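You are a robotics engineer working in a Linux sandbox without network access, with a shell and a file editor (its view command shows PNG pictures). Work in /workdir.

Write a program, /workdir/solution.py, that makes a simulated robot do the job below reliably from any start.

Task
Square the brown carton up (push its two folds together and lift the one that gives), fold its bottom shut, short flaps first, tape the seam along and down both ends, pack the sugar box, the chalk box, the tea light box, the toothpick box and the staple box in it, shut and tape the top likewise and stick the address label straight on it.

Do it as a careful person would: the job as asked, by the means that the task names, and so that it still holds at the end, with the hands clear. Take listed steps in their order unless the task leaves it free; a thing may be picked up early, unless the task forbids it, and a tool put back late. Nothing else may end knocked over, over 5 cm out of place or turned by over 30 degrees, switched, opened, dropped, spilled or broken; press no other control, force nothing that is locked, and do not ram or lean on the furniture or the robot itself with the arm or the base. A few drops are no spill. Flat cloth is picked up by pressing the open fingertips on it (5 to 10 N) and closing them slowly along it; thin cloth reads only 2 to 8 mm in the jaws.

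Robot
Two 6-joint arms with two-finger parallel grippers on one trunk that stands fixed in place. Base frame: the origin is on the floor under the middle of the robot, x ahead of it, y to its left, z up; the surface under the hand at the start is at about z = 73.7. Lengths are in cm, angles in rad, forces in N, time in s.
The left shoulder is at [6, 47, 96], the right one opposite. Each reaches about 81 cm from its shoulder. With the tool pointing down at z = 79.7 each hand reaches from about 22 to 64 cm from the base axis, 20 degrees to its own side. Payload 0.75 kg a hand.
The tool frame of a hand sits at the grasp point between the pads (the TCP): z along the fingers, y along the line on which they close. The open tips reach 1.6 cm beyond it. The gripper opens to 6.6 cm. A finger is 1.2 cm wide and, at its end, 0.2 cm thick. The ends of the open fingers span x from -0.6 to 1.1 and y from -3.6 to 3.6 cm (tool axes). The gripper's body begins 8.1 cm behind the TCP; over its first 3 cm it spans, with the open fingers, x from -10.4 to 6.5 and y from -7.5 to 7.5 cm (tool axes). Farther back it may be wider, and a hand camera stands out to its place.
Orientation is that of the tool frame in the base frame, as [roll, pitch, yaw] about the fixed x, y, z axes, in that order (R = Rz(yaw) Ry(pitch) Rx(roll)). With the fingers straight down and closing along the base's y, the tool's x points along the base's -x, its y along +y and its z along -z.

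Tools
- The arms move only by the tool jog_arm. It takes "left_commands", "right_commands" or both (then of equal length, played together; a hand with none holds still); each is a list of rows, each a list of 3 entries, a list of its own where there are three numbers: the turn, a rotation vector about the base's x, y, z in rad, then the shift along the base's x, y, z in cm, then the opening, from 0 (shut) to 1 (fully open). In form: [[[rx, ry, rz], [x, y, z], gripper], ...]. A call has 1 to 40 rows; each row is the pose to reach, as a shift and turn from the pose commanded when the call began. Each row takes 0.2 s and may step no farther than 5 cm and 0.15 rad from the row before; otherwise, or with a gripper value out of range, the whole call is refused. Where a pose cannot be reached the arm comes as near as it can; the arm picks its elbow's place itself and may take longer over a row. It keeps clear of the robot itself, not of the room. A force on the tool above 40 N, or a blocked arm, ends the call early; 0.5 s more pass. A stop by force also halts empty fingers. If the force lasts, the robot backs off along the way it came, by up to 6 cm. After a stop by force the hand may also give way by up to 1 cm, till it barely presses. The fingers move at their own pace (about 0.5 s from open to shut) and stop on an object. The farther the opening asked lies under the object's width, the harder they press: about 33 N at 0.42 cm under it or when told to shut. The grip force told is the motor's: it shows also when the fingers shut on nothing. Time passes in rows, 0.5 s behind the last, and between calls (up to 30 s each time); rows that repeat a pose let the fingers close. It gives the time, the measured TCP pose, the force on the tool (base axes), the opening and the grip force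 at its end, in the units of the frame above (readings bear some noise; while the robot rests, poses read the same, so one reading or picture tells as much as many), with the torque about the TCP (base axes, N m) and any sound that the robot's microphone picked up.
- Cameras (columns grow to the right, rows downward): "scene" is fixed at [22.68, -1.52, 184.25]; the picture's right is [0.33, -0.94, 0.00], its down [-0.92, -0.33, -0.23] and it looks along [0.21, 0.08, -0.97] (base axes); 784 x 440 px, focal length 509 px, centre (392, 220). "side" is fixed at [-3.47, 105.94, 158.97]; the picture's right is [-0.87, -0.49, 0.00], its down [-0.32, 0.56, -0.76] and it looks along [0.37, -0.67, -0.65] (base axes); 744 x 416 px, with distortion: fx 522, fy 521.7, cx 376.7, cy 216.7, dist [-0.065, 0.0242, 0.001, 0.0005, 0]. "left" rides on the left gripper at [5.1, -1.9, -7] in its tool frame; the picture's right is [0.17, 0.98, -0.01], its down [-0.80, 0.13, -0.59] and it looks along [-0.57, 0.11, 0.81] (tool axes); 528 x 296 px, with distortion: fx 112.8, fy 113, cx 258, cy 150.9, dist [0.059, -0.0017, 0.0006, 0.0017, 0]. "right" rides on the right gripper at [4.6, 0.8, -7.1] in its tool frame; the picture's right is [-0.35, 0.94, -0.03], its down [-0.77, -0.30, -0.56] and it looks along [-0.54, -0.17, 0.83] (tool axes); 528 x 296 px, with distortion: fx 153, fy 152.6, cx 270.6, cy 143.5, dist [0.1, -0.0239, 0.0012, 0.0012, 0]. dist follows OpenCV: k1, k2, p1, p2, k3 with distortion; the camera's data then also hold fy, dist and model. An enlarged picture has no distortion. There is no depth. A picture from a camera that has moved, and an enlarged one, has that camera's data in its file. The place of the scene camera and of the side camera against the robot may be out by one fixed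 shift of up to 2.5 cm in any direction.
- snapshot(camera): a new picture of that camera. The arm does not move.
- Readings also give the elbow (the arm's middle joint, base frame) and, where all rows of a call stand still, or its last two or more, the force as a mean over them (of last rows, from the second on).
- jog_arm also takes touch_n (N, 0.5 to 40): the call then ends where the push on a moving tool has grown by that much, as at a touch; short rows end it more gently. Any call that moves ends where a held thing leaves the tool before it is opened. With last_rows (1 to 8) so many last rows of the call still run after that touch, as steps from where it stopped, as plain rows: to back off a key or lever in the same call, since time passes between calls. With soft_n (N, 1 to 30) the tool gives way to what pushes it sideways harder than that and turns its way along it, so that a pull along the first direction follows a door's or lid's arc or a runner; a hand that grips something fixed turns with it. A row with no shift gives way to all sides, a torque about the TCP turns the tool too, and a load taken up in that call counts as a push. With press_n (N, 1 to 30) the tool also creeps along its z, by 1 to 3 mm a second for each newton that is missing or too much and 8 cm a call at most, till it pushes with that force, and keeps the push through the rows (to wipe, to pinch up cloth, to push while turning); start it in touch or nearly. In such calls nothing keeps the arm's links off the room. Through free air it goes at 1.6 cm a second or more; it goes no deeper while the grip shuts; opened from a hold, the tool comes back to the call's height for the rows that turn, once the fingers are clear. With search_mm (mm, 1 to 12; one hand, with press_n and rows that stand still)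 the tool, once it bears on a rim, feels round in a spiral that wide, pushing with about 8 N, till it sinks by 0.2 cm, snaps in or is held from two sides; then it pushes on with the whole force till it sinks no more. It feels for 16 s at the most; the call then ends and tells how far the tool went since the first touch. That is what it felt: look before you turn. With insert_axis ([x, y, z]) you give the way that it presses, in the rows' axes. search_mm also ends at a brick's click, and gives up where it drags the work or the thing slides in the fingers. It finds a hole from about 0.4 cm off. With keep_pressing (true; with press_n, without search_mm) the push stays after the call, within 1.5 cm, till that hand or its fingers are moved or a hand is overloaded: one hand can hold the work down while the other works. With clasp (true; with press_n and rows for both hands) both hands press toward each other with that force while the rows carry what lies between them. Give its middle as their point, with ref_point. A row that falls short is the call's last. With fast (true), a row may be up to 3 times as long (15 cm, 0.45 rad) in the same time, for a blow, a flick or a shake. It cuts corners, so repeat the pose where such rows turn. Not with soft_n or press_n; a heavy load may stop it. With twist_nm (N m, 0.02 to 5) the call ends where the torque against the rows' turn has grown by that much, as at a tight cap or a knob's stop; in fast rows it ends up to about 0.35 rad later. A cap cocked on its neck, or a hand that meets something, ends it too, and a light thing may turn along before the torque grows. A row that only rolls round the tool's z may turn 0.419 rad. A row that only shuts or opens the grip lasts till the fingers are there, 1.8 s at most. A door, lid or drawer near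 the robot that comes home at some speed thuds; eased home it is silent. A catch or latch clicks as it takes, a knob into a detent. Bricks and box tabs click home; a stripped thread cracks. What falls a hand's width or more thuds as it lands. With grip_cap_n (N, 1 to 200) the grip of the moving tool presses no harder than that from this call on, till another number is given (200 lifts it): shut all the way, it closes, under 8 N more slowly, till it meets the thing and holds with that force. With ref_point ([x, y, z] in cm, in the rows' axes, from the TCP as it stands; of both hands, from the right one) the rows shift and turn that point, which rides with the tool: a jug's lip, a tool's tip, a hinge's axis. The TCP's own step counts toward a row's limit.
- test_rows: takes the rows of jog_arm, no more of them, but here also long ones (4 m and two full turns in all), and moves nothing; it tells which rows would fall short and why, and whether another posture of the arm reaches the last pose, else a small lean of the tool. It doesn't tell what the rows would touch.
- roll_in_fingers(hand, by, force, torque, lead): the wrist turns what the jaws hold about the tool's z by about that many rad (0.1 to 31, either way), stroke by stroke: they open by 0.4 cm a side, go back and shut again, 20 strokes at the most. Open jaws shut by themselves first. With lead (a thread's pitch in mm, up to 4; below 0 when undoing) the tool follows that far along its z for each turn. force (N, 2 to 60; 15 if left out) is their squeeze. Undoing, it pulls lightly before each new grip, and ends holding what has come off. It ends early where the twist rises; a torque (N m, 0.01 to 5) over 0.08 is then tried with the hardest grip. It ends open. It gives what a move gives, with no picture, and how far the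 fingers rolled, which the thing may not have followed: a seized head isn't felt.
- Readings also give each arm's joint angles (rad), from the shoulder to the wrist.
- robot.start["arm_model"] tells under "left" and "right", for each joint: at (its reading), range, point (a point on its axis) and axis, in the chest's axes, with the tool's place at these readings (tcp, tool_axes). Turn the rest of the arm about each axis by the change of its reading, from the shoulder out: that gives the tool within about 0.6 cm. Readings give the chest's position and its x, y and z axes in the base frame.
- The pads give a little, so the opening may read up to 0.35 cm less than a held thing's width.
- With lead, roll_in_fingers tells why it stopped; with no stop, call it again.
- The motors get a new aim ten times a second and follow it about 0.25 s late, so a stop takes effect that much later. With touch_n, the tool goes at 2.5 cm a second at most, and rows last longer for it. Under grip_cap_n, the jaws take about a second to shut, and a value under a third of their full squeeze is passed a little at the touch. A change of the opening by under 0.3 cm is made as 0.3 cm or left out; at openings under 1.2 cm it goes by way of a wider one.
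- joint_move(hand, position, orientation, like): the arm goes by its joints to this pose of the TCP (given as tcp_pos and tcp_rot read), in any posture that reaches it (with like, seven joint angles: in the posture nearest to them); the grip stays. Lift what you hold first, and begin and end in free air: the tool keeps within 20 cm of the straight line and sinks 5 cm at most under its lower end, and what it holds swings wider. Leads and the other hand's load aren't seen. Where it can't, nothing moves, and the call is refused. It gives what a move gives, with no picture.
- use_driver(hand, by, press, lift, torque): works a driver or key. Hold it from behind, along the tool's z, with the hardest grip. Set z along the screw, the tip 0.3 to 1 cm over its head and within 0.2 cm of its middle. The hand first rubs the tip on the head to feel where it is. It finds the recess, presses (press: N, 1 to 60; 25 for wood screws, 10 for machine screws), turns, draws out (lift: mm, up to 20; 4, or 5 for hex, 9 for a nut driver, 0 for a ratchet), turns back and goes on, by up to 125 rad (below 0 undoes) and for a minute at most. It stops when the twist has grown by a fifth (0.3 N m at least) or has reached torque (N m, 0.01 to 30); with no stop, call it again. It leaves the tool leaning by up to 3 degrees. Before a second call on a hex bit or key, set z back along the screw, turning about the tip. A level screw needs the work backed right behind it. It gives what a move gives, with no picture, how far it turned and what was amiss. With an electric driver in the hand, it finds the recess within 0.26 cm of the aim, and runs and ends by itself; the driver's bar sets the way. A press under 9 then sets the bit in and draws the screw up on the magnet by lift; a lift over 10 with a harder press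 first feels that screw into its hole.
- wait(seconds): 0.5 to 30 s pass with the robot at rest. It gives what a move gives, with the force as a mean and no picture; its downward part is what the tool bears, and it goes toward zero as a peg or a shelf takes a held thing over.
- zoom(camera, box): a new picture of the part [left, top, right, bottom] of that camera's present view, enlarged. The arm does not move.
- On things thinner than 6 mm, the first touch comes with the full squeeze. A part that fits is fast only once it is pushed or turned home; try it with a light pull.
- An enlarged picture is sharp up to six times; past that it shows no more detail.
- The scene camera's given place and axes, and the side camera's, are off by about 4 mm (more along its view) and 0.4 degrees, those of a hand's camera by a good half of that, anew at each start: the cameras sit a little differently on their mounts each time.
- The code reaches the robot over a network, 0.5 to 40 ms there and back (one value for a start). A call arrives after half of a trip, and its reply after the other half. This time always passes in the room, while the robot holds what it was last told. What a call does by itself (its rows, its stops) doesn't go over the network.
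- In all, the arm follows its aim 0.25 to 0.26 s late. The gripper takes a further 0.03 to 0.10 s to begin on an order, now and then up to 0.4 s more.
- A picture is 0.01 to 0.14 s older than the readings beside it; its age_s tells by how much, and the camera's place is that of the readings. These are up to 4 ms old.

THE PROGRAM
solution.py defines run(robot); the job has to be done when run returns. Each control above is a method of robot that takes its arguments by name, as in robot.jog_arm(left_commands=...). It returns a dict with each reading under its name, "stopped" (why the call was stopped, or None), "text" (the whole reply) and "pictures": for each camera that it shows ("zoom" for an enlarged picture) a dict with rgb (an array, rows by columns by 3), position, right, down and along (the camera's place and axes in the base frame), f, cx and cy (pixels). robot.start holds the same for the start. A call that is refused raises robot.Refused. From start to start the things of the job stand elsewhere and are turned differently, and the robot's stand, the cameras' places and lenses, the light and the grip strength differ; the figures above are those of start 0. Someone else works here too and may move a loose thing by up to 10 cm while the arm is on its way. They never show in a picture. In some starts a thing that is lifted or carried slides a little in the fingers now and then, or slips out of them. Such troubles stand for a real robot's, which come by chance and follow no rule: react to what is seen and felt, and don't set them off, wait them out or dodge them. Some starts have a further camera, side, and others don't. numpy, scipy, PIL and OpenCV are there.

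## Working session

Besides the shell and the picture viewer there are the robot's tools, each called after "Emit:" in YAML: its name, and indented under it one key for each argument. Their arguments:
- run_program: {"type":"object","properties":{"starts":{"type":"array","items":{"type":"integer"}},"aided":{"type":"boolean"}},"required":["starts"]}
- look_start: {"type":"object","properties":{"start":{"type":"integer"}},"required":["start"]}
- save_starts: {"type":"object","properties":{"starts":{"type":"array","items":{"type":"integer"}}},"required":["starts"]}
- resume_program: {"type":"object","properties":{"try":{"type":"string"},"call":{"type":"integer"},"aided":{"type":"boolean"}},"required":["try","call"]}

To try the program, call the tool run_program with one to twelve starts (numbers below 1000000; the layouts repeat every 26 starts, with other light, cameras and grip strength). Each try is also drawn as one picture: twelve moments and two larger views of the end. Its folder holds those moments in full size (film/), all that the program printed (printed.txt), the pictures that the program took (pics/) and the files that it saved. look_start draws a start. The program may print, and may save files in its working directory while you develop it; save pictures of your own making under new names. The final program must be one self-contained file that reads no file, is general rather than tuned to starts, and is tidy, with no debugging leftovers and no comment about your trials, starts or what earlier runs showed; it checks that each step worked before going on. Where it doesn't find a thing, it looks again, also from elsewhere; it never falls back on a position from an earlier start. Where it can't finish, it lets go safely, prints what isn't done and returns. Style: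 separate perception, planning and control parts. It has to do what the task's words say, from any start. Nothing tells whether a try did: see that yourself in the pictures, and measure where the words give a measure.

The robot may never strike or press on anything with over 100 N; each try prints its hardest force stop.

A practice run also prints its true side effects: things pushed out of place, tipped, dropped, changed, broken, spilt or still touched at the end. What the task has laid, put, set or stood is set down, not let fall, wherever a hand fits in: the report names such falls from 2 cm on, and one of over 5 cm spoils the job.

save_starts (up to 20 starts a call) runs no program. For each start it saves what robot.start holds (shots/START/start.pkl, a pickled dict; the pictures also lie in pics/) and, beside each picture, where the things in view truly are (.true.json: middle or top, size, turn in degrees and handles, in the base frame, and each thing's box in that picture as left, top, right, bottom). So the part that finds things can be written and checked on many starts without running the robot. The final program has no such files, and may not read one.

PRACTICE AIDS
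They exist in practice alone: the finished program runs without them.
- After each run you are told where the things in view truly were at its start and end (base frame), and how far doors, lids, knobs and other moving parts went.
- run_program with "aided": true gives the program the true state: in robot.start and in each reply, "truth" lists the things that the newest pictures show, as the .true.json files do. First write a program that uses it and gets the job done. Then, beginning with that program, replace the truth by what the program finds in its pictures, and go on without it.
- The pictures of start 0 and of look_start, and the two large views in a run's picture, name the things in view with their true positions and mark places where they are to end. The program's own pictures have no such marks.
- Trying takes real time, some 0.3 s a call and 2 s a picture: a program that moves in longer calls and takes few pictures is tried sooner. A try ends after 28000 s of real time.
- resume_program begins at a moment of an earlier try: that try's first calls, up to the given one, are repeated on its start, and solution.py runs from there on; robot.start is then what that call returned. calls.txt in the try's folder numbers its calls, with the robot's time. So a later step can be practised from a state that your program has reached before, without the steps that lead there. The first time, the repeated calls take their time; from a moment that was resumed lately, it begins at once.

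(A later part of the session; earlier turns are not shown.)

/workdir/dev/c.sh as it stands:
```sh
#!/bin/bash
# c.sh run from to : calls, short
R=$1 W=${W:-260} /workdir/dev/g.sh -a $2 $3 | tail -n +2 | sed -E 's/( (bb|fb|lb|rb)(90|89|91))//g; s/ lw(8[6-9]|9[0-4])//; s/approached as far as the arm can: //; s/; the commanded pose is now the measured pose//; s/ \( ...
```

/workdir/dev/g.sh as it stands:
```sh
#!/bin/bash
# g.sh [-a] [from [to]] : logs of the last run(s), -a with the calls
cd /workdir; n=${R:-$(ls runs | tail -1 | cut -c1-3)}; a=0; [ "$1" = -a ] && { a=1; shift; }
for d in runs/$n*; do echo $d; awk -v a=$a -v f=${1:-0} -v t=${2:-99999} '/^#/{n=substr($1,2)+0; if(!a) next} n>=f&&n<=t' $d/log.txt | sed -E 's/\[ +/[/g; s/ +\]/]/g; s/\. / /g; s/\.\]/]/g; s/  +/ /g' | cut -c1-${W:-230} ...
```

```bash
cd /workdir && cat src/51_job_carton.py
```

```text
    # Squaring the carton up

    def set_gun_aside(self):
        """Slides the tape gun away from the carton's fold and the bench or, where its way isn't free, lays it elsewhere."""
        work, room = self.work, [apply(self.flat, block(1.5, (-24, -17), (0, 10)))]
        if not self.slide_gun(spot for spot in gun_spots(work, work.gun, room)
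                              if not crowds_bench(work, spot, 0.8) and fold_starts(self.flat, spot, 1.3)):
            self.move_gun(room + bench_room(work))

    def make_room(self):
        """Moves boxes and tape gun out of the way of the hands that will open the carton."""
        work = self.work
        for _ in range(14):
            room = needed_room(self.flat)
            crowding = [name for name, T in work.boxes.items() if distance(lattice([apply(T, box_corners(name))]), room) < 0]
            if crowding:
                self.set_box_aside(min(crowding, key=lambda name: np.linalg.norm(work.boxes[name][:3, 3] - SHOULDER["left"])),
                                   room)
                continue
            if fold_starts(self.flat, work.gun) and not crowds_bench(work, work.gun):
                return
            self.set_gun_aside()
            self.survey()
        raise Halt("the things round the carton could not be moved aside")

    def fold_tip(self, hand):
        return apply(self.arms.pose(hand), FOLD_FINGER[hand])

    def touch_folds(self, heights):
        """Sets a fingertip of each hand against its fold, at a height over the table. Returns the hands' poses."""
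        arms = self.arms
        for _ in range(3):
            self.persist(self.make_room, self.survey, 5)
            starts = fold_starts(self.flat, self.work.gun)
            beside = both(lambda hand: off_fold(hand, self.flat, starts[hand]))
            arms.gap.update(FOLD_GAP)
            self.travel(**both(lambda hand: [raised(beside[hand], 7), starts[hand], on_fold(hand, self.flat, starts[hand], 90)]))
            if self.flat_unmoved():
                break
        arms.move(**both(lambda hand: raised(beside[hand], 0.6)), speed=8, hold=1)
        table = {}
        for _ in range(8):
            if len(table) < 2:
                arms.move(**{hand: raised(arms.aim[hand], -0.35) for hand in HANDS if hand not in table})
                table = {hand: self.fold_tip(hand)[2] for hand in HANDS if arms.force(hand)[2] > 7} | table
        check(len(table) == 2, "the fingertips did not find the table")
        for _ in range(18):
            low = both(lambda hand: table[hand] + heights[hand] - self.fold_tip(hand)[2])
            steps = {hand: np.sign(by) * np.clip(abs(by), 0.12, 0.3) for hand, by in low.items() if not -0.14 < by < 0.1}
            if steps:
                arms.move(**{hand: raised(arms.aim[hand], step) for hand, step in steps.items()}, speed=2)
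        arms.drag = both(lambda _: np.zeros(6))
        arms.move(**both(lambda hand: starts[hand] @ inv(beside[hand]) @ arms.aim[hand]), speed=2)
        return both(lambda hand: at(self.fold_tip(hand), starts[hand][:3, :3], FOLD_FINGER[hand]))

    def push_folds(self, starts, steps):
        """Pushes the folds together; each step is an angle of the carton and a force. Returns how far apart they are."""
        left, right = (apply(starts[hand], FOLD_FINGER[hand]) * [1, 1, 0] for hand in HANDS)
        along, across, strongest = self.flat[:3, 0], unit(left - right), strongest_push(left, right)
        for angle, force in steps:
            self.arms.move(**both(lambda hand: on_fold(hand, self.flat, starts[hand], angle)), speed=3.5,
                           push=both(lambda hand: -SIDE[hand] * min(force, strongest) * rot(along, -0.41 * angle) @ across))
        return np.linalg.norm(self.fold_tip("left") - self.fold_tip("right"))

    def open_carton(self, heights):
        """Pushes the folds together, touched at these heights over the table, and lifts the right one till the walls stand square."""
        starts = self.touch_folds(dict(zip(HANDS, heights)))
        width = self.push_folds(starts, [(2, 5)])
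        check(width > 35.3, "a fingertip went over its fold")
        narrower = width - self.push_folds(starts, [(5, 20), (12, 18), (22, 14), (30, 6)])
        if not 0.5 < narrower < 2.4:
            self.push_folds(starts, [(5, 4)])
            raise Halt("the fold did not give")
        self.push_folds(starts, [(40, 5), (55, 4), (72, 4), (90, 3)])
        self.flat = pose(centring(self.flat)) @ self.flat

    def overbend(self):
        """Leans the opened carton over so far that it springs back square."""
        arms, flat, across = self.arms, self.flat, self.flat[:3, 1]
        arms.go("right", push=3 * across - 8 * Z)
        arms.bear("right", 10)
        top = on_upper_wall(flat)
        arms.go("left", [backed(arms.aim["left"], 6), pose(14 * across + 2.5 * Z) @ top, raised(top, 2.5), raised(top, 0.3)],
                push=0 * Z)
        check(arms.bear("left", 11), "the carton did not open")
        arms.move(right=backed(arms.aim["right"], 6), push={"right": 0 * Z, "left": 2 * across - 4 * Z}, speed=6)
        leaning = [pose(fold_arc(flat, angle) - fold_arc(flat, 90)) @ arms.aim["left"] for angle in range(89, 135, 9)]
        arms.go("left", leaning, push=-4 * Z, speed=5)
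        arms.call("wait", seconds=8)
        arms.go("left", leaning[::-1] + [raised(leaning[0], 3)], push=0 * Z, speed=6)
        self.see_tube(flat @ pose(8.5 * Y))

    # Turning and moving the carton

    def grip_flaps(self, paths):
        """Goes along the paths, shuts the fingers and checks that each hand has a flap."""
        self.arms.move(**paths, speed=7)
        self.arms.move(gap=dict.fromkeys(paths, 0), hold=4, grip_cap_n=200)
        check(all(0.08 < self.arms.opening(hand) < 0.9 for hand in paths), "a flap was missed")

    def upend(self):
        """Takes the lying carton by the two short flaps that face the robot and stands it up."""
        arms, middle, approach, turning = self.arms, self.work.bench("upending"), {}, {}
        for hand in HANDS:
            approach[hand], turning[hand] = upending(hand, self.tube, middle, self.foot)
        arms.gap.update(both(lambda _: 6.0))
        self.travel(**both(lambda hand: approach[hand] + turning[hand]))
        self.grip_flaps(approach)
        arms.move(**turning, speed=7)
        self.expect_carton(lying(middle, self.foot, 90), OPEN)

    def turn_to_bench(self):
        """Lifts the upright carton by its short flaps and turns it to where both hands can work on it."""
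        arms, upright, bench = self.arms, raised(self.carton, 0.5), self.bench
        holds = both(lambda hand: flap_grip(hand, -15, 5, 1))
        if apart(arms.aim["left"], upright) > 25:
            arms.gap.update(both(lambda _: 6.0))
            self.travel(**both(lambda hand: [raised(upright @ holds[hand], 6), bench @ holds[hand]]))
        for hand in HANDS:  # one at a time, since the carton may stand out over the table's edge
            arms.go(hand, gap=max(3.5, arms.gap[hand]), hold=3)
            self.grip_flaps({hand: upright @ holds[hand]})
        arms.move(**both(lambda hand: [raised(blend(upright, raised(bench, 0.5), share), up) @ holds[hand]
                                       for share, up in ((0, 1.5), (0.33, 1.5), (0.66, 1.5), (1, 1.5), (1, 0.2))]), speed=8)
        arms.move(gap=both(lambda _: 3), hold=3)
        arms.move(**both(lambda hand: raised(bench @ holds[hand], 4.5)), speed=6)
        self.expect_carton(bench, OPEN)
        self.park()
        self.see_carton(OPEN)

    def stand_up(self, purpose):
        self.bench = self.work.bench(purpose, self.foot)
        self.persist(self.upend, lambda: self.see_tube(self.tube, self.foot > LID + 1))
        self.persist(self.turn_to_bench, lambda: self.see_carton(OPEN))

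    def lay_down(self):
        """Lifts the carton between the fingertips, off its middle, so that it swings over, and lays it on a long wall."""
        arms, ground, goal = self.arms, raised(self.carton, -self.foot), pose([42, 0, self.work.table])

        def pivots(*steps):
            return both(lambda hand: [pivoting(hand, blend(ground, goal, share), x, z, out, pitch[hand])
                                      for share, x, z, out in steps])

        def clasp(share):
            return both(lambda hand: -3.5 * SIDE[hand] * blend(ground, goal, share)[:3, 1])

        pitch = both(lambda hand: pivoting_pitch(hand, ground))
        arms.gap.update(both(lambda _: 0.0))
        self.travel(**pivots((0, -5, 22, 3), (0, -5, 11, 0), (1, 0, 13, 0)))
        self.see_carton(SHUT)
        ground = raised(self.carton, -self.foot)
        arms.move(**pivots((0, -5, 22, 3), (0, -5, 11, 2.5)))
        arms.settle(*HANDS)
        arms.move(**pivots((0, -5, 11, -0.4)), push=clasp(0), speed=3, hold=1)
        arms.move(**pivots((0, -4, 14, -0.4), (0, -2, 17, -0.4), (0, -2, 19, -0.4)), speed=4, hold=3)
        for share in (0.5, 1):
            arms.move(**pivots(*((s, 2 * s - 2, 19, -0.4) for s in (share - 0.25, share))), push=clasp(share), speed=6)
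        arms.move(**pivots((1, 0, 12.9, -0.4)), speed=4, hold=1)
        arms.move(**pivots((1, 0, 12.9, 3)), push=both(lambda _: 0 * Z), speed=4)
        arms.move(**pivots((1, 0, 22, 4)))
        self.see_tube(goal @ pose(1.65 * X), False)
        self.foot = LID + BOARD / 2

    def slide_carton(self, goal, flaps):
        """Takes the carton between the fingertips and slides it to a place."""
        arms = self.arms
        paths = both(lambda hand: sliding(self.work, hand, self.carton, goal))
        arms.gap.update(both(lambda _: 0.0))
        self.travel(**paths)
        arms.move(**both(lambda hand: paths[hand][1]))
        for steps in ((2,), (3, 4, 5, 6), (7, 8, 9, 10)):
            along = blend(self.carton, goal, (np.mean(steps) - 2) / 8)[:3, 1]
            arms.move(**both(lambda hand: [paths[hand][step] for step in steps]),
                      push=both(lambda hand: -4.5 * SIDE[hand] * along), speed=4)
        arms.move(**both(lambda hand: paths[hand][-2]), push=both(lambda _: 0 * Z), speed=4)
        arms.move(**both(lambda hand: paths[hand][-1]))
        self.expect_carton(goal, flaps)
        self.park()
        self.see_carton(flaps)

    def centre_carton(self, flaps):
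        """Slides the carton back to the bench if it has strayed. Returns its pose."""
        if travel_time(self.carton, self.bench, 1.8, 4.5) > 1:
            self.slide_carton(self.bench, flaps)
        return self.carton

    def push_carton(self, goal):
        """Pushes the carton by its end wall, with the gun going along over it."""
        arms, shift = self.arms, goal @ inv(self.carton)
        arms.gap["left"] = FULL_OPENING
        self.travel(left=[self.carton @ wall_push(3, 12), self.carton @ wall_push(0), goal @ wall_push(0), lid_hold(goal, 0)])
        arms.go("left", [self.carton @ wall_push(1.5), self.carton @ wall_push(0)], speed=8)
        arms.move(**both(lambda hand: shift @ arms.aim[hand]), push={"left": -2 * goal[:3, 1]}, speed=4)
        arms.go("left", goal @ wall_push(1.5), push=0 * Z)
        arms.go("left", goal @ wall_push(3, 12), gap=0)
        self.carton = goal
        self.see_carton(SHUT)

    # Folding the flaps

    def fold_short_flap(self, hand, other):
        """Folds a hand's short flap well past shut, so that it stays mostly down, while the other hand backs the far end wall."""
        arms, carton = self.arms, self.carton
        backing, inward = sliding(self.work, other, carton, carton, (3.2, 2))[:3], -SIDE[hand] * carton[:3, 1]

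        def pushing(*angles, up=0.0):
            return [raised(carton @ short_flap_push(hand, angle), up) for angle in angles]

        self.travel(**{hand: pushing(-20, 135, up=4.5), other: backing})
        arms.move(**{hand: pushing(-20, -20), other: backing[1:]}, speed=8)
        for angles, force in (((-5, 10), 5), ((25, 40), 5), ((60, 80, 100), 1)):
            arms.move(**{hand: pushing(*angles)}, push={hand: force * inward - 3 * sin(angles[-1]) * Z, other: -force * inward},
                      speed=8)
        arms.move(**{hand: pushing(120, 135)}, push={hand: -1.5 * inward - 3 * Z, other: 0 * Z}, speed=8)
        check(arms.overshoot(hand)[2] < 1.2, "a short flap did not go down")
        arms.call("wait", seconds=12)
        arms.go(hand, pushing(120, 90, 60), push=0 * Z, speed=8)
        arms.move(**{hand: pushing(40, up=2) + pushing(20, up=5), other: backing[1::-1]}, speed=8)

    def fold_short_flaps(self, splay):
        self.centre_carton((0, -8, -splay, -8))
        self.arms.gap.update(both(lambda _: 0.0))
        for hand, other, flaps in (("right", "left", (0, -8, -splay, 70)), ("left", "right", (0, 70, -splay, 70))):
            self.fold_short_flap(hand, other)
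            self.park()
            check(self.see_carton(flaps)[2 - SIDE[hand]] > 35, "a short flap did not stay down")

    def fold_far_flap(self, far, span):
        """Takes the far long flap and folds it nearly shut. Till it covers the short flaps, the right hand holds them down."""
        arms, rest = self.arms, self.far_flap
        arms.gap.update(left=5.0, right=FULL_OPENING)
        self.travel(left=[far(rest, 8, 4), far(rest), far(45), far(80)])
        arms.go("left", far(rest, 4.5, 2.5 * cos(2 * rest)))
        self.grip_flaps({"left": far(rest)})
        if not rest:
            self.travel(right=[span(12), span(0)])
            arms.go("right", [span(8), span(0)], speed=6)
            arms.go("left", [far(15), far(30), far(45)], speed=5)
            self.far_flap = 36
            arms.move([far(45), far(68)], [span(4), span(10)], speed=6)
        arms.go("left", [far(68), far(80)], speed=6)

    def fold_long_flaps(self, splay):
        """Folds the far long flap over the short ones, then the near one over all three."""
        arms, carton = self.arms, self.centre_carton((self.far_flap, 80, -splay, 80))

        def far(*how):
            return carton @ far_flap_grip(12 if splay else 0, *how)

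        def near(angle, up=0.0):
            return raised(carton @ near_flap_push(angle), up)

        self.fold_far_flap(far, lambda up: carton @ spanning(-3.8 if splay else -0.8, up))
        self.expect_carton(carton, (80, 90, -splay, 90))
        self.travel(right=[near(-18 - splay, 5), near(0), near(90)])
        arms.go("right", near(-18 - splay))
        for angles in ((-splay, -splay / 2), (0, 20), (40, 55), (68, 80)):
            level = 6 * cos(angles[-1]) * carton[:3, 0]
            arms.move(right=[near(angle) for angle in angles], push={"right": level - 6 * sin(angles[-1]) * Z, "left": -level},
                      speed=5)
        arms.move(gap={"left": 1.5}, push={"right": -9 * Z, "left": 0 * Z}, hold=2)
        arms.go("left", far(78, 4.5), speed=5)
        arms.go("right", [near(85), near(90, -0.4)], speed=3, push=-18 * Z)
        arms.go("left", pose(8 * Z + 4 * carton[:3, 0]) @ far(40, 10))
        arms.call("wait", seconds=12)
        arms.go("right", [near(90, 3), near(90, 9)], speed=5, push=0 * Z)
        self.expect_carton(carton, FOLDED)
        self.park()
        check(min(self.see_carton(FOLDED)[::2]) > 25, "a long flap did not stay down")

    def fold_flaps(self, splay):
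        self.far_flap = 0
        self.persist(lambda: self.fold_short_flaps(splay), lambda: self.see_carton((0, 40, -splay, 40)))
        self.persist(lambda: self.fold_long_flaps(splay), lambda: self.see_carton((self.far_flap, 80, -splay / 2, 80)))

    def splay_near_flap(self):
        """Bends the near long flap outward, so that the left hand's camera bracket finds room over it."""
        arms, carton = self.arms, self.carton
        arms.gap.update(left=5.0, right=0.0)
        self.travel(left=[carton @ steadying(6), carton @ steadying()])
        self.grip_flaps({"left": carton @ steadying()})
        self.travel(right=[carton @ splaying(32, 7), carton @ splaying(-95)])
        arms.go("right", carton @ splaying(32), speed=8)
        for angles in ((0, -20, -40), (-60, -80, -98)):
            outward = -5 * cos(angles[-1]) * carton[:3, 0]
            arms.move(right=[carton @ splaying(angle) for angle in angles], speed=5,
                      push={"right": outward + 5 * sin(angles[-1]) * Z, "left": -outward / 2 - 6 * Z})
        arms.call("wait", seconds=12)
        arms.go("right", [carton @ splaying(-70), carton @ splaying(-40), carton @ splaying(-40, 8)], push=0 * Z, speed=6)
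        arms.go("left", gap=4, push=0 * Z, hold=2)
        arms.go("left", carton @ steadying(6), speed=8)
        self.park()
        check(self.see_carton((0, 0, -SPLAY, 0))[2] < -40, "the near flap did not stay open")
```

```bash
cd /workdir && cat src/30_plan.py
```

```text
# ====================================================================================================
# Planning
# ====================================================================================================

DOWN = tool_axes(-Z, X)
TUCKED = np.array([-0.35, 1.7])  # shoulder and elbow with the hand held high and near
LIFTING_TORQUE, HOLDING_TORQUE, SINKING_TORQUE = 10.5, 11.0, 11.3  # N m at the shoulder

# For each kind of work on the upright carton: the x, y and yaw at which both hands reach it best, how far it may be
# shifted from there, and the room that its middle should have to the table's edge.
BENCHES = {"upending": ((35, 0, 0), (2, 0), 4), "folding the bottom": ((36.8, 1, 45), (6.5, -6.5), 6),
           "packing": ((38.2, 0.5, 48), (3, 2.2), 6.5), "folding the top": ((38.1, -0.3, 48), (5, -5.2), 6),
           "labelling": ((41, 6, 53), (3, 0), 9)}


class Workplace:
    """What is known of the things on the table."""

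    def __init__(self):
        self.table, self.top, self.sign, self.feeder, self.carton = None, None, [], [], []
        self.boxes, self.gun, self.label = {}, None, None

    def solids(self, *without):
        if self.table is None:
            return [PLATFORM, block((15, 100), 90, (60, 83))]
        parts = {name: [apply(T, box_corners(name))] for name, T in self.boxes.items()}
        parts.update(table=[block((15, 100), 90, (self.table - 5, self.table))], platform=[PLATFORM, *ARM_MOUNTS], sign=self.sign,
                     feeder=self.feeder, carton=self.carton, gun=[] if self.gun is None else moved(self.gun, GUN_BLOCKS))
        return [solid for name, solids in parts.items() if name not in without for solid in solids]

    def bears(self, solids):
        return not (outline_mask(solids) > self.top).any()

    def bench(self, name, height=0.0):
        """The carton's pose for a kind of work, as far inside the table's edge as need be and may be."""
        (x, y, yaw), way, room = BENCHES[name]
        edge = cv2.convexHull(PLAN[self.top > 0].astype(np.float32))
        spots = np.linspace((0, 0), way, 11) + (x, y)
        spot = next((spot for spot in spots if cv2.pointPolygonTest(edge, spot, True) > room), spots[-1])
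        return place(*spot, self.table + height, yaw)


def lattice(solids, spacing=1.8):
    """Points that fill six-sided solids."""
    points = []
    for solid in solids:
        grid = solid.reshape(2, 2, 2, 3)
        for axis in range(3):
            a, b = np.moveaxis(grid, axis, 0)
            grid = np.linspace(a, b, int(np.linalg.norm(b - a, axis=-1).max() / spacing) + 2, axis=axis)
        points.append(grid.reshape(-1, 3))
    return np.vstack(points)


def distance(points, blocks):
    """The least distance from points to blocks, below zero inside of them."""
    least = np.inf
    for corners in blocks:
        edges = corners[[4, 2, 1]] - corners[0]
        out = np.abs((points - corners.mean(axis=0)) @ unit(edges).T) - np.linalg.norm(edges, axis=1) / 2
        least = min(least, np.min(np.linalg.norm(np.maximum(out, 0), axis=1) + np.minimum(out.max(axis=1), 0)))
    return least


@lru_cache(maxsize=None)
def hand_points(gap):
    return lattice(hand_solids(gap))


def clearance(poses, gap, blocks, load=()):
    points = np.vstack([hand_points(gap), *load])
    return distance(np.vstack([apply(T, points) for T in poses]), blocks)


def off_platform(T, gap, pivot):
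    """A pose tilted about a point of the tool or shifted, if need be, till the hand is clear of the robot's platform."""
    options = (option for step in range(13)
               for option in (at(apply(T, pivot), rot(Y, step) @ T[:3, :3], pivot), pose(0.14 * step * X) @ T))
    return next((T for T in options if clearance([T], gap, [PLATFORM]) > 0.55), T)


def reachable(hand, poses, burden=(0.0, TIP), margin=0.08, torque=LIFTING_TORQUE):
    return best_margin(hand, poses) > margin and all(shoulder_torque(hand, inverse(hand, T), burden) < torque for T in poses)


def handy(hand, T):
    """Whether a pose is well within reach."""
    return reachable(hand, [T]) and inverse(hand, T)[2] > 0.6


def first(options, missing):
    for option in options:
        return option
    raise Halt(missing)


def joint_steps(hand, corners):
    """Postures, a row's step apart, along straight lines through the joints' space."""
    steps, legs = [corners[0]], []
    for a, b in zip(corners, corners[1:]):
        if a[4] * b[4] < 0:  # the other joints rest while the wrist passes through straight
            straight, bend = a + (b - a) * a[4] / (a[4] - b[4]), 0.15 * np.sign(a[4]) * np.eye(6)[4]
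            legs += [(a, straight + bend), (straight + bend, straight - bend)]
            a = straight - bend
        legs.append((a, b))
    for a, b in legs:
        eighths = [forward(hand, q)[0] for q in np.linspace(a, b, 9)]
        rows = max(np.abs(b - a).max() / 0.16, 8 * max(travel_time(A, B, 20, 32) for A, B in zip(eighths, eighths[1:])) / 0.2)
        steps += list(np.linspace(a, b, int(np.ceil(rows)) + 1)[1:])
    return steps


def route(hand, start, path, gap, blocks, load=()):
    """Postures that lead clear of the blocks to the beginning of a path, in a posture that can follow it."""
    if best_margin(hand, path) == -np.inf:
        raise Halt(f"the {hand} hand cannot reach {path[-1][:3, 3].round()}")
    goal = max(postures(hand, path[0]),
               key=lambda q: joint_margins(hand, path, q).clip(max=0.15).sum() + 0.01 * (q[4] * start[4] > 0))
    ways = []
    for tuck in (0, 0.12, 0.25, 0.5, 1):
        steps = joint_steps(hand, [start, *(np.r_[q[0], q[1:3] + tuck * (TUCKED - q[1:3]), q[3:]] for q in (start, goal)), goal])
        poses = [forward(hand, q)[0] for q in steps]
        rooms = [clearance([T], gap, blocks, load) for T in poses]
        needs = [min(4, *(rooms[end] - 0.3 + 0.25 * apart(T, poses[end]) for end in (0, -1))) for T in poses]
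        ways.append((min(np.subtract(rooms, needs)), steps))
        if ways[-1][0] >= 0:
            break
    return max(ways, key=lambda way: way[0])[1]


def way_out(hand, T, gap, blocks):
    """A short path back along the fingers and up into free air."""
    paths = [[backed(T, back), raised(backed(T, back), up)] for up, back in product((2, 7, 12, 17), (5, 2, 0))]
    paths = [path for path in paths if best_margin(hand, path) > -0.03 and clearance(path, gap, [PLATFORM]) > 0]
    return max(paths, key=lambda path: min(2, clearance(path[1:], gap, blocks)), default=[T])


def parked(hand):
    return at([10, SIDE[hand] * 76, 106], tool_axes(-Z, SIDE[hand] * Y))


def viewpoints(hand, target, blocks, count=8):
    """Poses, as unlike one another as may be, from which a hand's camera sees a target."""
    options = []
    for bearing, tilt, span, roll in product(range(0, 360, 45), (22, 48), (17, 28), range(0, 360, 45)):
        R = rot(Z, bearing) @ rot(Y, tilt) @ DOWN @ rot(Z, roll)
        T = pose(target - span * R[:, 2], R @ rot(Y, 12))
        q = inverse(hand, T)
        if q is not None and joint_margins(hand, [T], q).min() > 0.25 and np.abs(q[3:]).max() < 2 \
                and clearance([T], FULL_OPENING, blocks) > 6:
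            options.append((q * [3, 2, 2, 1, 1.5, 0.5], T))
    chosen = [first(options, f"the {hand} hand has no view of the carton")]
    while len(chosen) < count:
        chosen.append(max(options, key=lambda option: min(np.linalg.norm(option[0] - q) for q, _ in chosen)))
    return [T for _, T in sorted(chosen, key=lambda option: option[0][5])]


def backed(T, by):
    return T @ pose(-by * Z)


def raised(T, by):
    return pose(by * Z) @ T


BOX_PITCHES = (0, 15, -15, 30, -30, 42, 52)


def box_grip(name, along, depth, pitch, roll=0):
    """The tool's pose in a box's frame, holding it across its width."""
    height = BOXES[name][0][2]
    tips = max(height - depth, 0.55 + 3.3 * abs(sin(roll)) + 0.85 * abs(sin(pitch)))
    return at([along, 0, tips - height / 2], rot(X, roll) @ rot(Y, -pitch) @ DOWN)


def box_grasps(work, name, pitches, along=0.0):
    """The ways, best first, in which the left hand can take a box: the tool's pose, and that in the held box's frame."""
    box, (_, width, height) = work.boxes[name], BOXES[name][0]
    rolls = (0, 7, -7) if np.linalg.norm((box[:3, 3] - SHOULDER["left"])[:2]) > 58 else (0, 7, -7, 14, -14, 20, -20)
    for roll, pitch, depth in product(rolls, pitches, (2.1, 1.4)):
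        if (3.3 + width / 2) * abs(sin(roll)) < height - 1.3:
            poses = [box @ place(0, 0, 0, flip) @ box_grip(name, along, depth, pitch, roll) for flip in (0, 180)]
            for T in sorted(poses, key=lambda T: T[:3, 0] @ (T[:3, 3] - SHOULDER["left"])):
                path = [backed(T, 6), T, raised(T, 5)]
                if reachable("left", path) and clearance(path[:2], FULL_OPENING, work.solids(name)) > 0.3 \
                        and clearance(path, FULL_OPENING, [PLATFORM]) > 1.3:
                    yield T, box_grip(name, along, depth, pitch)


def needed_room(flat):
    """Where the carton and the hands on it need the table free."""
    return [apply(flat, block((-6, 6), (17, 29.5), (0, 10))), apply(pose(flat[2, 3] * Z), block((18, 55), (-20, 17), (0, 10)))]


def free_spot(work, name, hold, room):
    """The nearest place out of the way, and well within reach if may be, where a held box can be set down; None if there is none."""
    box, corners, others = work.boxes[name], box_corners(name), work.solids(name, "table")
    finger_room = [apply(T, block(2.5, 5.2, 2)) for other, T in work.boxes.items() if other != name]
    spots = sorted(product(range(27, 70, 2), range(21, 70, 2)), key=lambda spot: np.linalg.norm(spot - box[:2, 3]))
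    points, bench = lattice([corners]), work.bench("packing")
    for (reach, spacing), (x, y), turn in product(((52, 3), (52, 1.2), (60, 1.2), (66, 1.2)), spots,
                                                  (0, 30, -30, 60, -60, 90, -90)):
        outward = np.array([x, y]) - SHOULDER["left"][:2]
        spot = place(x, y, box[2, 3], heading(outward) + turn)
        if np.linalg.norm(outward) < reach and apart(spot, bench) > 24 \
                and all(distance(apply(spot, points), solids) > gap
                        for solids, gap in ((room, 1), (others, spacing), (finger_room, 0))) \
                and work.bears([apply(spot, corners + 1.5 * np.sign(corners))]) \
                and reachable("left", [spot @ hold, backed(spot @ hold, 6)]) \
                and clearance([spot @ hold], FULL_OPENING, others) > 1:
            return spot
    return None


def hooking(pitch):
    """A slanting hand with its fingertips just behind and below an edge."""
    return at([0.9 * np.tan(np.radians(pitch + 16)) + 0.3, 0, -0.9], rot(Y, -pitch) @ DOWN, [1.1, 0, 1.6])


def raking(work, name):
    """A path on which the left fingers reach over a box that lies too far off and draw it nearer."""
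    box, (length, width, height) = work.boxes[name], BOXES[name][0]
    outward = heading(box[:3, 3] - SHOULDER["left"])
    sides = sorted(range(0, 360, 90), key=lambda side: abs(wrap(heading(box[:3, 0]) + side - outward)))[:2]
    for margin, side, pitch in product((0.03, 0.0, -0.06), sides, range(20, 60, 5)):
        edge = box @ place(0, 0, height / 2, side) @ pose((width if side % 180 else length) / 2 * X)
        nearer = -unit(edge[:3, 0] + 0.5 * rot(Z, outward) @ X)
        path = [pose(far * nearer + up * Z) @ edge @ hooking(pitch - 1.3 * far)
                for far, up in ((0, 4), (0, 0), (3, 0), (6, 0), (9, 0), (8, 6))]
        if reachable("left", path, margin=margin, torque=SINKING_TORQUE) \
                and clearance(path[:2], 3.0, work.solids(name, "table")) > 0.3:
            return path
    raise Halt(f"the {name} is out of reach")


def dragging(work, name):
    """A path on which the shut left fingers press on a box that lies too near the platform and drag it away."""
    box, others = work.boxes[name], work.solids(name, "table")
    top, points = box[:3, 3] + [-0.6, 0, BOXES[name][0][2] / 2], lattice([apply(box, box_corners(name))])
    ways = [rot(Z, bearing) @ X for bearing in sorted(range(-60, 61, 15), key=abs)]
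    way = max(ways, key=lambda way: min(1.5, *(distance(points + far * way, others) for far in (3, 6))))
    paths = ([at(top + far * way + up * Z, rot(Y, lean) @ DOWN) for far, up in ((0, 4), (0, 0.3), (6, 0.3), (6, 6))]
             for lean in (10, 20, 30))
    return first((path for path in paths if reachable("left", path) and clearance(path, 0.0, others) > 1.3),
                 f"the {name} is out of reach")


FOLD_FINGER = {"left": TIP, "right": TIP - 3.3 * Y}
FOLD_GAP = {"left": 0.0, "right": FULL_OPENING}


def fold_arc(flat, angle):
    """How far the upper wall has come when the carton is open by an angle."""
    return 2 * HALF_WIDTH * ((1 - cos(angle)) * flat[:3, 1] + sin(angle) * Z)


def centring(flat):
    """The shift that brings the opened carton between the arms."""
    return -np.clip(flat[1, 3] + 7, 0, 12) * flat[:3, 1]


def on_fold(hand, flat, start, angle):
    """The pose of a hand that began at start on its fold, with the carton opened by an angle."""
    late = np.clip((angle - 30) / 60, 0, 1)
    by = min(late, 0.25) * Z if hand == "left" else fold_arc(flat, angle) - 0.52 * Z
    turn = rot(flat[:3, 0], -SIDE[hand] * 16 * min(1, 1.5 * late))
    return at(apply(start, FOLD_FINGER[hand]) + by + late * centring(flat), turn @ start[:3, :3], FOLD_FINGER[hand])


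def on_upper_wall(flat):
    """The left hand on the middle of the square carton's upper wall."""
    poses = (flat @ at([0, 8.3, 2 * (HALF_WIDTH + BOARD)], rot(X, -35) @ rot(Y, -pitch) @ DOWN) for pitch in range(0, 51, 5))
    return first((T for T in poses if handy("left", raised(T, 2))), "the opened carton is out of reach")


def beside_fold(hand, flat):
    """The pose of a hand with its fingertip on the table at its fold of the flat carton."""
    lean = -27 if hand == "left" else 15
    poses = (flat @ at(SIDE[hand] * 17.3 * Y, rot(X, lean) @ rot(Y, -pitch) @ DOWN, FOLD_FINGER[hand])
             for pitch in sorted(range(-20, 51, 5), key=abs))
    return first((T for T in poses if all(handy(hand, on_fold(hand, flat, T, angle)) for angle in (2, 45, 90))),
                 f"the carton's {hand} fold is out of reach")


def swung(hand, T, by, held=TIP):
    """A pose turned about the arm's first joint alone, which keeps its height, till a point of the tool has gone so far that way."""
    angle = by @ by / (np.cross(Z, apply(T, held) - SHOULDER[hand]) @ by)
    return pose(SHOULDER[hand], rz(angle)) @ pose(-SHOULDER[hand]) @ T


def off_fold(hand, flat, start):
    """The pose from which a hand comes to its fold: by a swing of the arm, unless the fold lies along that."""
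    away = SIDE[hand] * 1.6 * flat[:3, 1]
    swing = swung(hand, start, away, FOLD_FINGER[hand])
    return swing if apart(swing, start) < 4 else pose(away) @ start


def strongest_push(left, right):
    """The force between two fingertips up to which both arms, with their soft first joints, still follow their commands."""
    levers = np.cross(Z, [left - SHOULDER["left"], right - SHOULDER["right"]])
    give = np.minimum(0.118, 6.9 / np.linalg.norm(levers, axis=1))
    return np.min(100 * JOINT_STIFFNESS[0] * give / np.abs(levers @ unit(left - right)))


def fold_starts(flat, gun, room=0.5):
    """Both hands' poses at places on the folds where they can push hard and keep clear of the tape gun; None if it is in the way."""
    places = sorted(product((0, -1.6, 1.6, -3.1, 3.1), repeat=2),
                    key=lambda along: abs(along[0] - along[1]) + abs(sum(along)) / 4)
    forces = [strongest_push(*apply(flat, [[left, 17.8, 0], [right, -17.8, 0]])) for left, right in places]
    for (left, right), force in zip(places, forces):
        if force > min(18, max(forces) - 0.5):
            start = beside_fold("right", flat @ pose(right * X))
            path = [raised(off_fold("right", flat, start), up) for up in (0, 3, 6)] + [start, raised(start, 3)]
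            if clearance(path, FULL_OPENING, moved(gun, GUN_BLOCKS)) > room:
                return {"left": beside_fold("left", flat @ pose(left * X)), "right": start}
    return None


def lying(ground, foot=0.0, turned=0, up=0.0):
    """The carton's frame over its place on the table, as it is turned from lying on a long wall to standing."""
    return ground @ pose(((HALF_WIDTH + BOARD) * cos(turned) + foot * sin(turned) + up) * Z, rot(Y, turned - 90))


def flap_grip(hand, pitch, splay=0.0, along=3.0):
    """A hand holding its short flap, in the carton's frame."""
    s = SIDE[hand]
    return pose([0, s * HALF_LENGTH, SHORT_HINGE], rot(X, -s * splay)) @ at([along, s * BOARD / 2, 4.8], rot(Y, pitch) @ DOWN)


def upending(hand, tube, middle, foot):
    """A hand's path to its short flap of the lying carton, and on till the carton stands over the middle place."""
    for splay in (0, 8, 15, 22):
        turning = [lying(blend(tube, middle, share), foot, 90 * share, 2) @ flap_grip(hand, 38, splay + (15 - splay) * share)
                   for share in np.linspace(0, 1, 7)]
        grip = raised(turning[0], -2)
        approach = [raised(backed(grip, 6), 3), backed(grip, 6), grip]
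        if reachable(hand, approach + turning, margin=0.05):
            return approach, turning + [raised(turning[-1], -1.5)]
    raise Halt(f"the lying carton is out of the {hand} hand's reach")


def short_flap_push(hand, angle):
    s, radius = SIDE[hand], np.interp(angle, [25, 70], [5.4, 5.0])
    R = rot(Y, np.interp(angle, [40, 100], [-18, 0])) @ rot(X, -s * np.interp(angle, [0, 40, 90, 135], [12, 20, 20, 6]))
    return at(apply(pose([0, s * HALF_LENGTH, SHORT_HINGE], rot(X, s * angle)), [0, s * BOARD, radius]),
              R @ tool_axes(-Z, [cos(35), s * sin(35), 0]))


def spanning(x, up):
    """The open right hand with a fingertip on each short flap."""
    return at([x, 0.95, 3.3 + up], rot(Y, np.interp(up, [3, 8], [0, -15])) @ rot(X, 16) @ DOWN)


def far_flap_grip(tilt, angle, back=0.0, up=0.0):
    """The left hand holding the far long flap by its end. As the flap comes down, a tilt keeps the wrist over the platform."""
    corner = pose([BOARD / 2, 7.8, 5.8], rot(Z, np.interp(angle, [0, 30, 75], [6, 0, -tilt * (1 + back / 4)])))
    return pose([HALF_WIDTH, 0, LONG_HINGE + up], rot(Y, -angle)) @ corner @ at(back * Y, tool_axes([0, -cos(15), -sin(15)], -Z))


def near_flap_push(angle):
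    lean, radius = np.interp(angle, [-70, -18, 10, 65], [42, 18, 18, 35]), np.interp(angle, [-76, -56], [9.5, 5.6])
    R = rot(Z, -45) @ tool_axes([0, sin(lean), -cos(lean)], -Z)
    return at(apply(pose([-HALF_WIDTH, 8.5, LONG_HINGE], rot(Y, angle)), [-BOARD / 2, 0, radius]), R,
              [-0.6, -3.3 * np.sign(R[0, 1]), 1.6])


def pivoting(hand, ground, x, z, out, pitch=14, lean=30):
    """A shut hand with its fingertips at an end wall of the carton, which stands over a place on the table."""
    s = SIDE[hand]
    return ground @ at([x, s * (HALF_LENGTH + BOARD + 0.2 + out), z], rot(Y, -pitch) @ rot(X, -s * lean) @ DOWN)


def pivoting_pitch(hand, ground):
    """The least pitch with which a hand reaches well down along its end wall."""
    return max((14, 22, 30, 38),
               key=lambda pitch: min(0.15, best_margin(hand, [pivoting(hand, ground, -5, z, 3, pitch) for z in (22, 16, 11)])))


def bench_room(work):
    """Where the carton is turned over and folded."""
    return [block((18, 55), (-17, 17), (work.table, work.table + 10)), *round_bench(work, 6)]


def sliding(work, hand, carton, goal, heights=(-1, 2.5)):
    """A hand's path down to its end wall, in eight steps along with the carton to the goal, and up again."""
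    def path(z, pitch, lean):
        steps = [(0, 11, 4), (0, z, 2), *((share, z, -0.4) for share in np.linspace(0, 1, 9)), (1, z, 2), (1, 11, 4)]
        return [pivoting(hand, blend(carton, goal, share), 0, z, out, pitch, lean) for share, z, out in steps]

    paths = (path(z, pitch, lean) for z, lean, pitch in product(heights, (38, 28, 18, 12), (10, 0, 20, 30, -15, 40, 50)))
    return first((path for path in paths if reachable(hand, path) and clearance(path, 0.0, work.solids("carton")) > 1
                  and clearance(path[:2], 0.0, work.carton) > 1), f"the {hand} hand cannot get at the carton's end")


def round_bench(work, margin):
    """What the carton takes up where its bottom is folded, with a margin beside its walls."""
    return moved(work.bench("folding the bottom"), [block(8 + margin, 11, (0, 10)), block(8, 11 + margin, (0, 10))])
```

```bash
cd /workdir && dev/c.sh 139_start49 315 344 | cut -c1-220; cat dev/w.py | head -20; ls runs/139_start49 | head -30
```

```text
#315 l [40 12 90] e [0 .1 .2] F [0 -1 2] o 3.5 | rt-13 C[44.2 -.3 80.1] -91 90
#316 l [37.8 11 89.9] e [-.2 -.1 -.1] F [4 -6 0] o 3.5 | rt-13 C[44.2 -.3 80.1] -91 90
#317 l [37.9 11.1 90] e [-.1 0 0] F [4 -4 0] o .2 | lt-4 rt-13 C[44.2 -.3 80.1] -91 90
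#318 r [39.9 -11.8 89.9] e [-.1 .1 .1] F [0 0 5] o 3.5 | lt-4 C[44.2 -.3 80.1] -90 90
#319 r [38 -11.1 89.9] e [0 0 -.1] F [4 5 -1] o 3.5 | lt-4 C[44.2 -.3 80.1] -91 90
#320 r [38 -11.2 90] e [0 -0 0] F [4 6 1] o .2 | lt-4 rt-4 C[44.2 -.3 80.1] -91 90
#321 l [33.5 10.8 90.2] e [-.1 -.1 .1] F [0 -1 1] o .2 r [50 -3.9 90.5] e [-.1 .1 .3] F [0 0 1] o .2 | lt-5 rt-5 C[45.9 7.9 80.4] -43 90
#322 l [33.5 10.8 90.2] e [-.1 -.1 0] F [0 -1 2] o 3.0 r [50.2 -4.1 90.5] e [0 -.1 .3] F [1 2 1] o 3.0 | C[45.9 8 80.1] -43 90
#323 l [33.5 10.8 94] e [-.1 0 -0] F [1 0 -3] o 3.0 r [50.1 -4.2 93.9] e [0 -.2 -.1] F [-9 -8 -2] o 3.0 | C[45.9 8 80.1] -43 90
#324 l [10 75.9 105.9] e [0 -.1 -.1] F [0 0 2] o 3.0 r [9.8 -75.9 105.7] e [-.2 .1 -.3] F [1 -5 3] o 3.0 | C[45.9 8 80.1] -43 90
#326 l [45.1 10.1 96.2] e [-.1 .1 .1] F [-4 4 -1] o 5.0 | C[45.9 8 80.1] -43 90
#327 l [45.1 10.1 90] e [-.1 0 -.1] F [1 0 2] o 5.0 | C[45.9 8 80.1] -43 90
#328 l [45.1 10 90] e [-.1 0 -.1] F [-1 0 0] o .2 | ft-2 C[46 8 80.1] -43 90
Trying again: the right hand cannot reach [34 -8 86].
#329 l [45.1 10 90] e [0 0 0] F [0 0 1] o .2 r [9.8 -75.9 105.4] e [0 0 -.3] F [1 -5 2] o .0 | ft-3 C[46 8 80.1] -43 90
#330 l [44.9 10.1 89.7] e [-.2 .1 -.3] F [1 -1 1] o 2.2 | C[46 8 80.1] -43 90
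#331 l [44.1 11.4 96.8] e [.1 -.1 .1] F [1 -1 -3] o 2.2 | C[46 8 80.1] -43 90
#332 l [9.9 76.1 105.9] e [-.1 .1 -.1] F [1 5 1] o 2.2 | C[46 8 80.1] -43 90
#334 l [44.9 9.9 96.3] e [-.2 -.1 .2] F [-3 3 -1] o 5.0 | C[46 8 80.1] -43 90
#335 l [45 10.1 90.1] e [-.2 .1 0] F [0 0 2] o 5.0 | C[46 8 80.1] -43 90
#336 l [45 10.1 89.8] e [-.1 .1 -.2] F [-1 1 2] o .2 | ft-2 C[46 8 80.1] -43 90
Trying again: the right hand cannot reach [34 -8 86].
#337 l [45 10.1 89.9] e [0 -0 0] F [2 -2 4] o .2 r [9.7 -75.8 105.2] e [0 .1 -.2] F [1 -5 2] o .0 | ft-2 C[46 8 80.1] -43 90
#338 l [44.9 10.2 89.7] e [0 .1 -.1] F [2 0 2] o 2.2 | C[45.9 8 80.1] -43 90
#339 l [44.1 11.5 96.5] e [.1 0 -.1] F [1 -1 -4] o 2.2 | C[45.9 8 80.1] -43 90
#340 l [9.9 75.9 105.8] e [-.1 -.1 -.2] F [1 5 2] o 2.2 | C[45.9 8 80.1] -43 90
#342 l [44.9 9.9 96] e [-.2 -.1 -.1] F [-5 4 -1] o 5.0 | C[45.9 8 80.1] -43 90
#343 l [44.9 9.9 90.1] e [-.2 -.1 0] F [0 0 3] o 5.0 | C[45.9 8 80.1] -43 90
#344 l [45 10 90] e [-.1 0 -.1] F [0 0 3] o .2 | ft-2 C[46 8 80.1] -43 90
FAIL [('steps', 2698), ('fill', 2498), ('persist', 1661), ('splay_near_flap', 2116), ('travel', 1608), ('route', 806)] <run_path>.Halt: the right hand cannot reach [34 -8 86]
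import sys,glob
from PIL import Image,ImageDraw
a=dict(x.split('=') for x in sys.argv[1:] if '=' in x); H=int(a.get('h',300)); W=int(a.get('w',1200))
d=sorted(glob.glob('/workdir/runs/%s*'%a.get('r','')))[-1]
fs=[f for p in sys.argv[1:] if '=' not in p for f in sorted(glob.glob(d+'/'+p))]; x=y=0; o=Image.new('RGB',(W,3000)); mx=0
for f in fs:
    m=Image.open(f).convert('RGB'); m=m.resize((m.width*H//m.height,H),Image.LANCZOS); ImageDraw.Draw(m).text((2,2),f.split('/')[-1][:-4],fill='yellow')
    if x+m.width>W: x=0; y+=H
    o.paste(m,(x,y)); x+=m.width; mx=max(mx,x)
o.crop((0,0,mx,y+H)).save('/workdir/view/a.png')
calls.txt
ck_141.pkl
ck_203.pkl
ck_295.pkl
ck_69.pkl
film
film.png
log.txt
p0009.pkl
p0012.pkl
p0015.pkl
p0018.pkl
p0021.pkl
p0024.pkl
p0027.pkl
p0030.pkl
p0033.pkl
p0036.pkl
p0040.pkl
p0043.pkl
p0046.pkl
p0049.pkl
p0052.pkl
p0055.pkl
p0058.pkl
p0061.pkl
p0063.pkl
p0069.pkl
p0071.pkl
p0081.pkl
```

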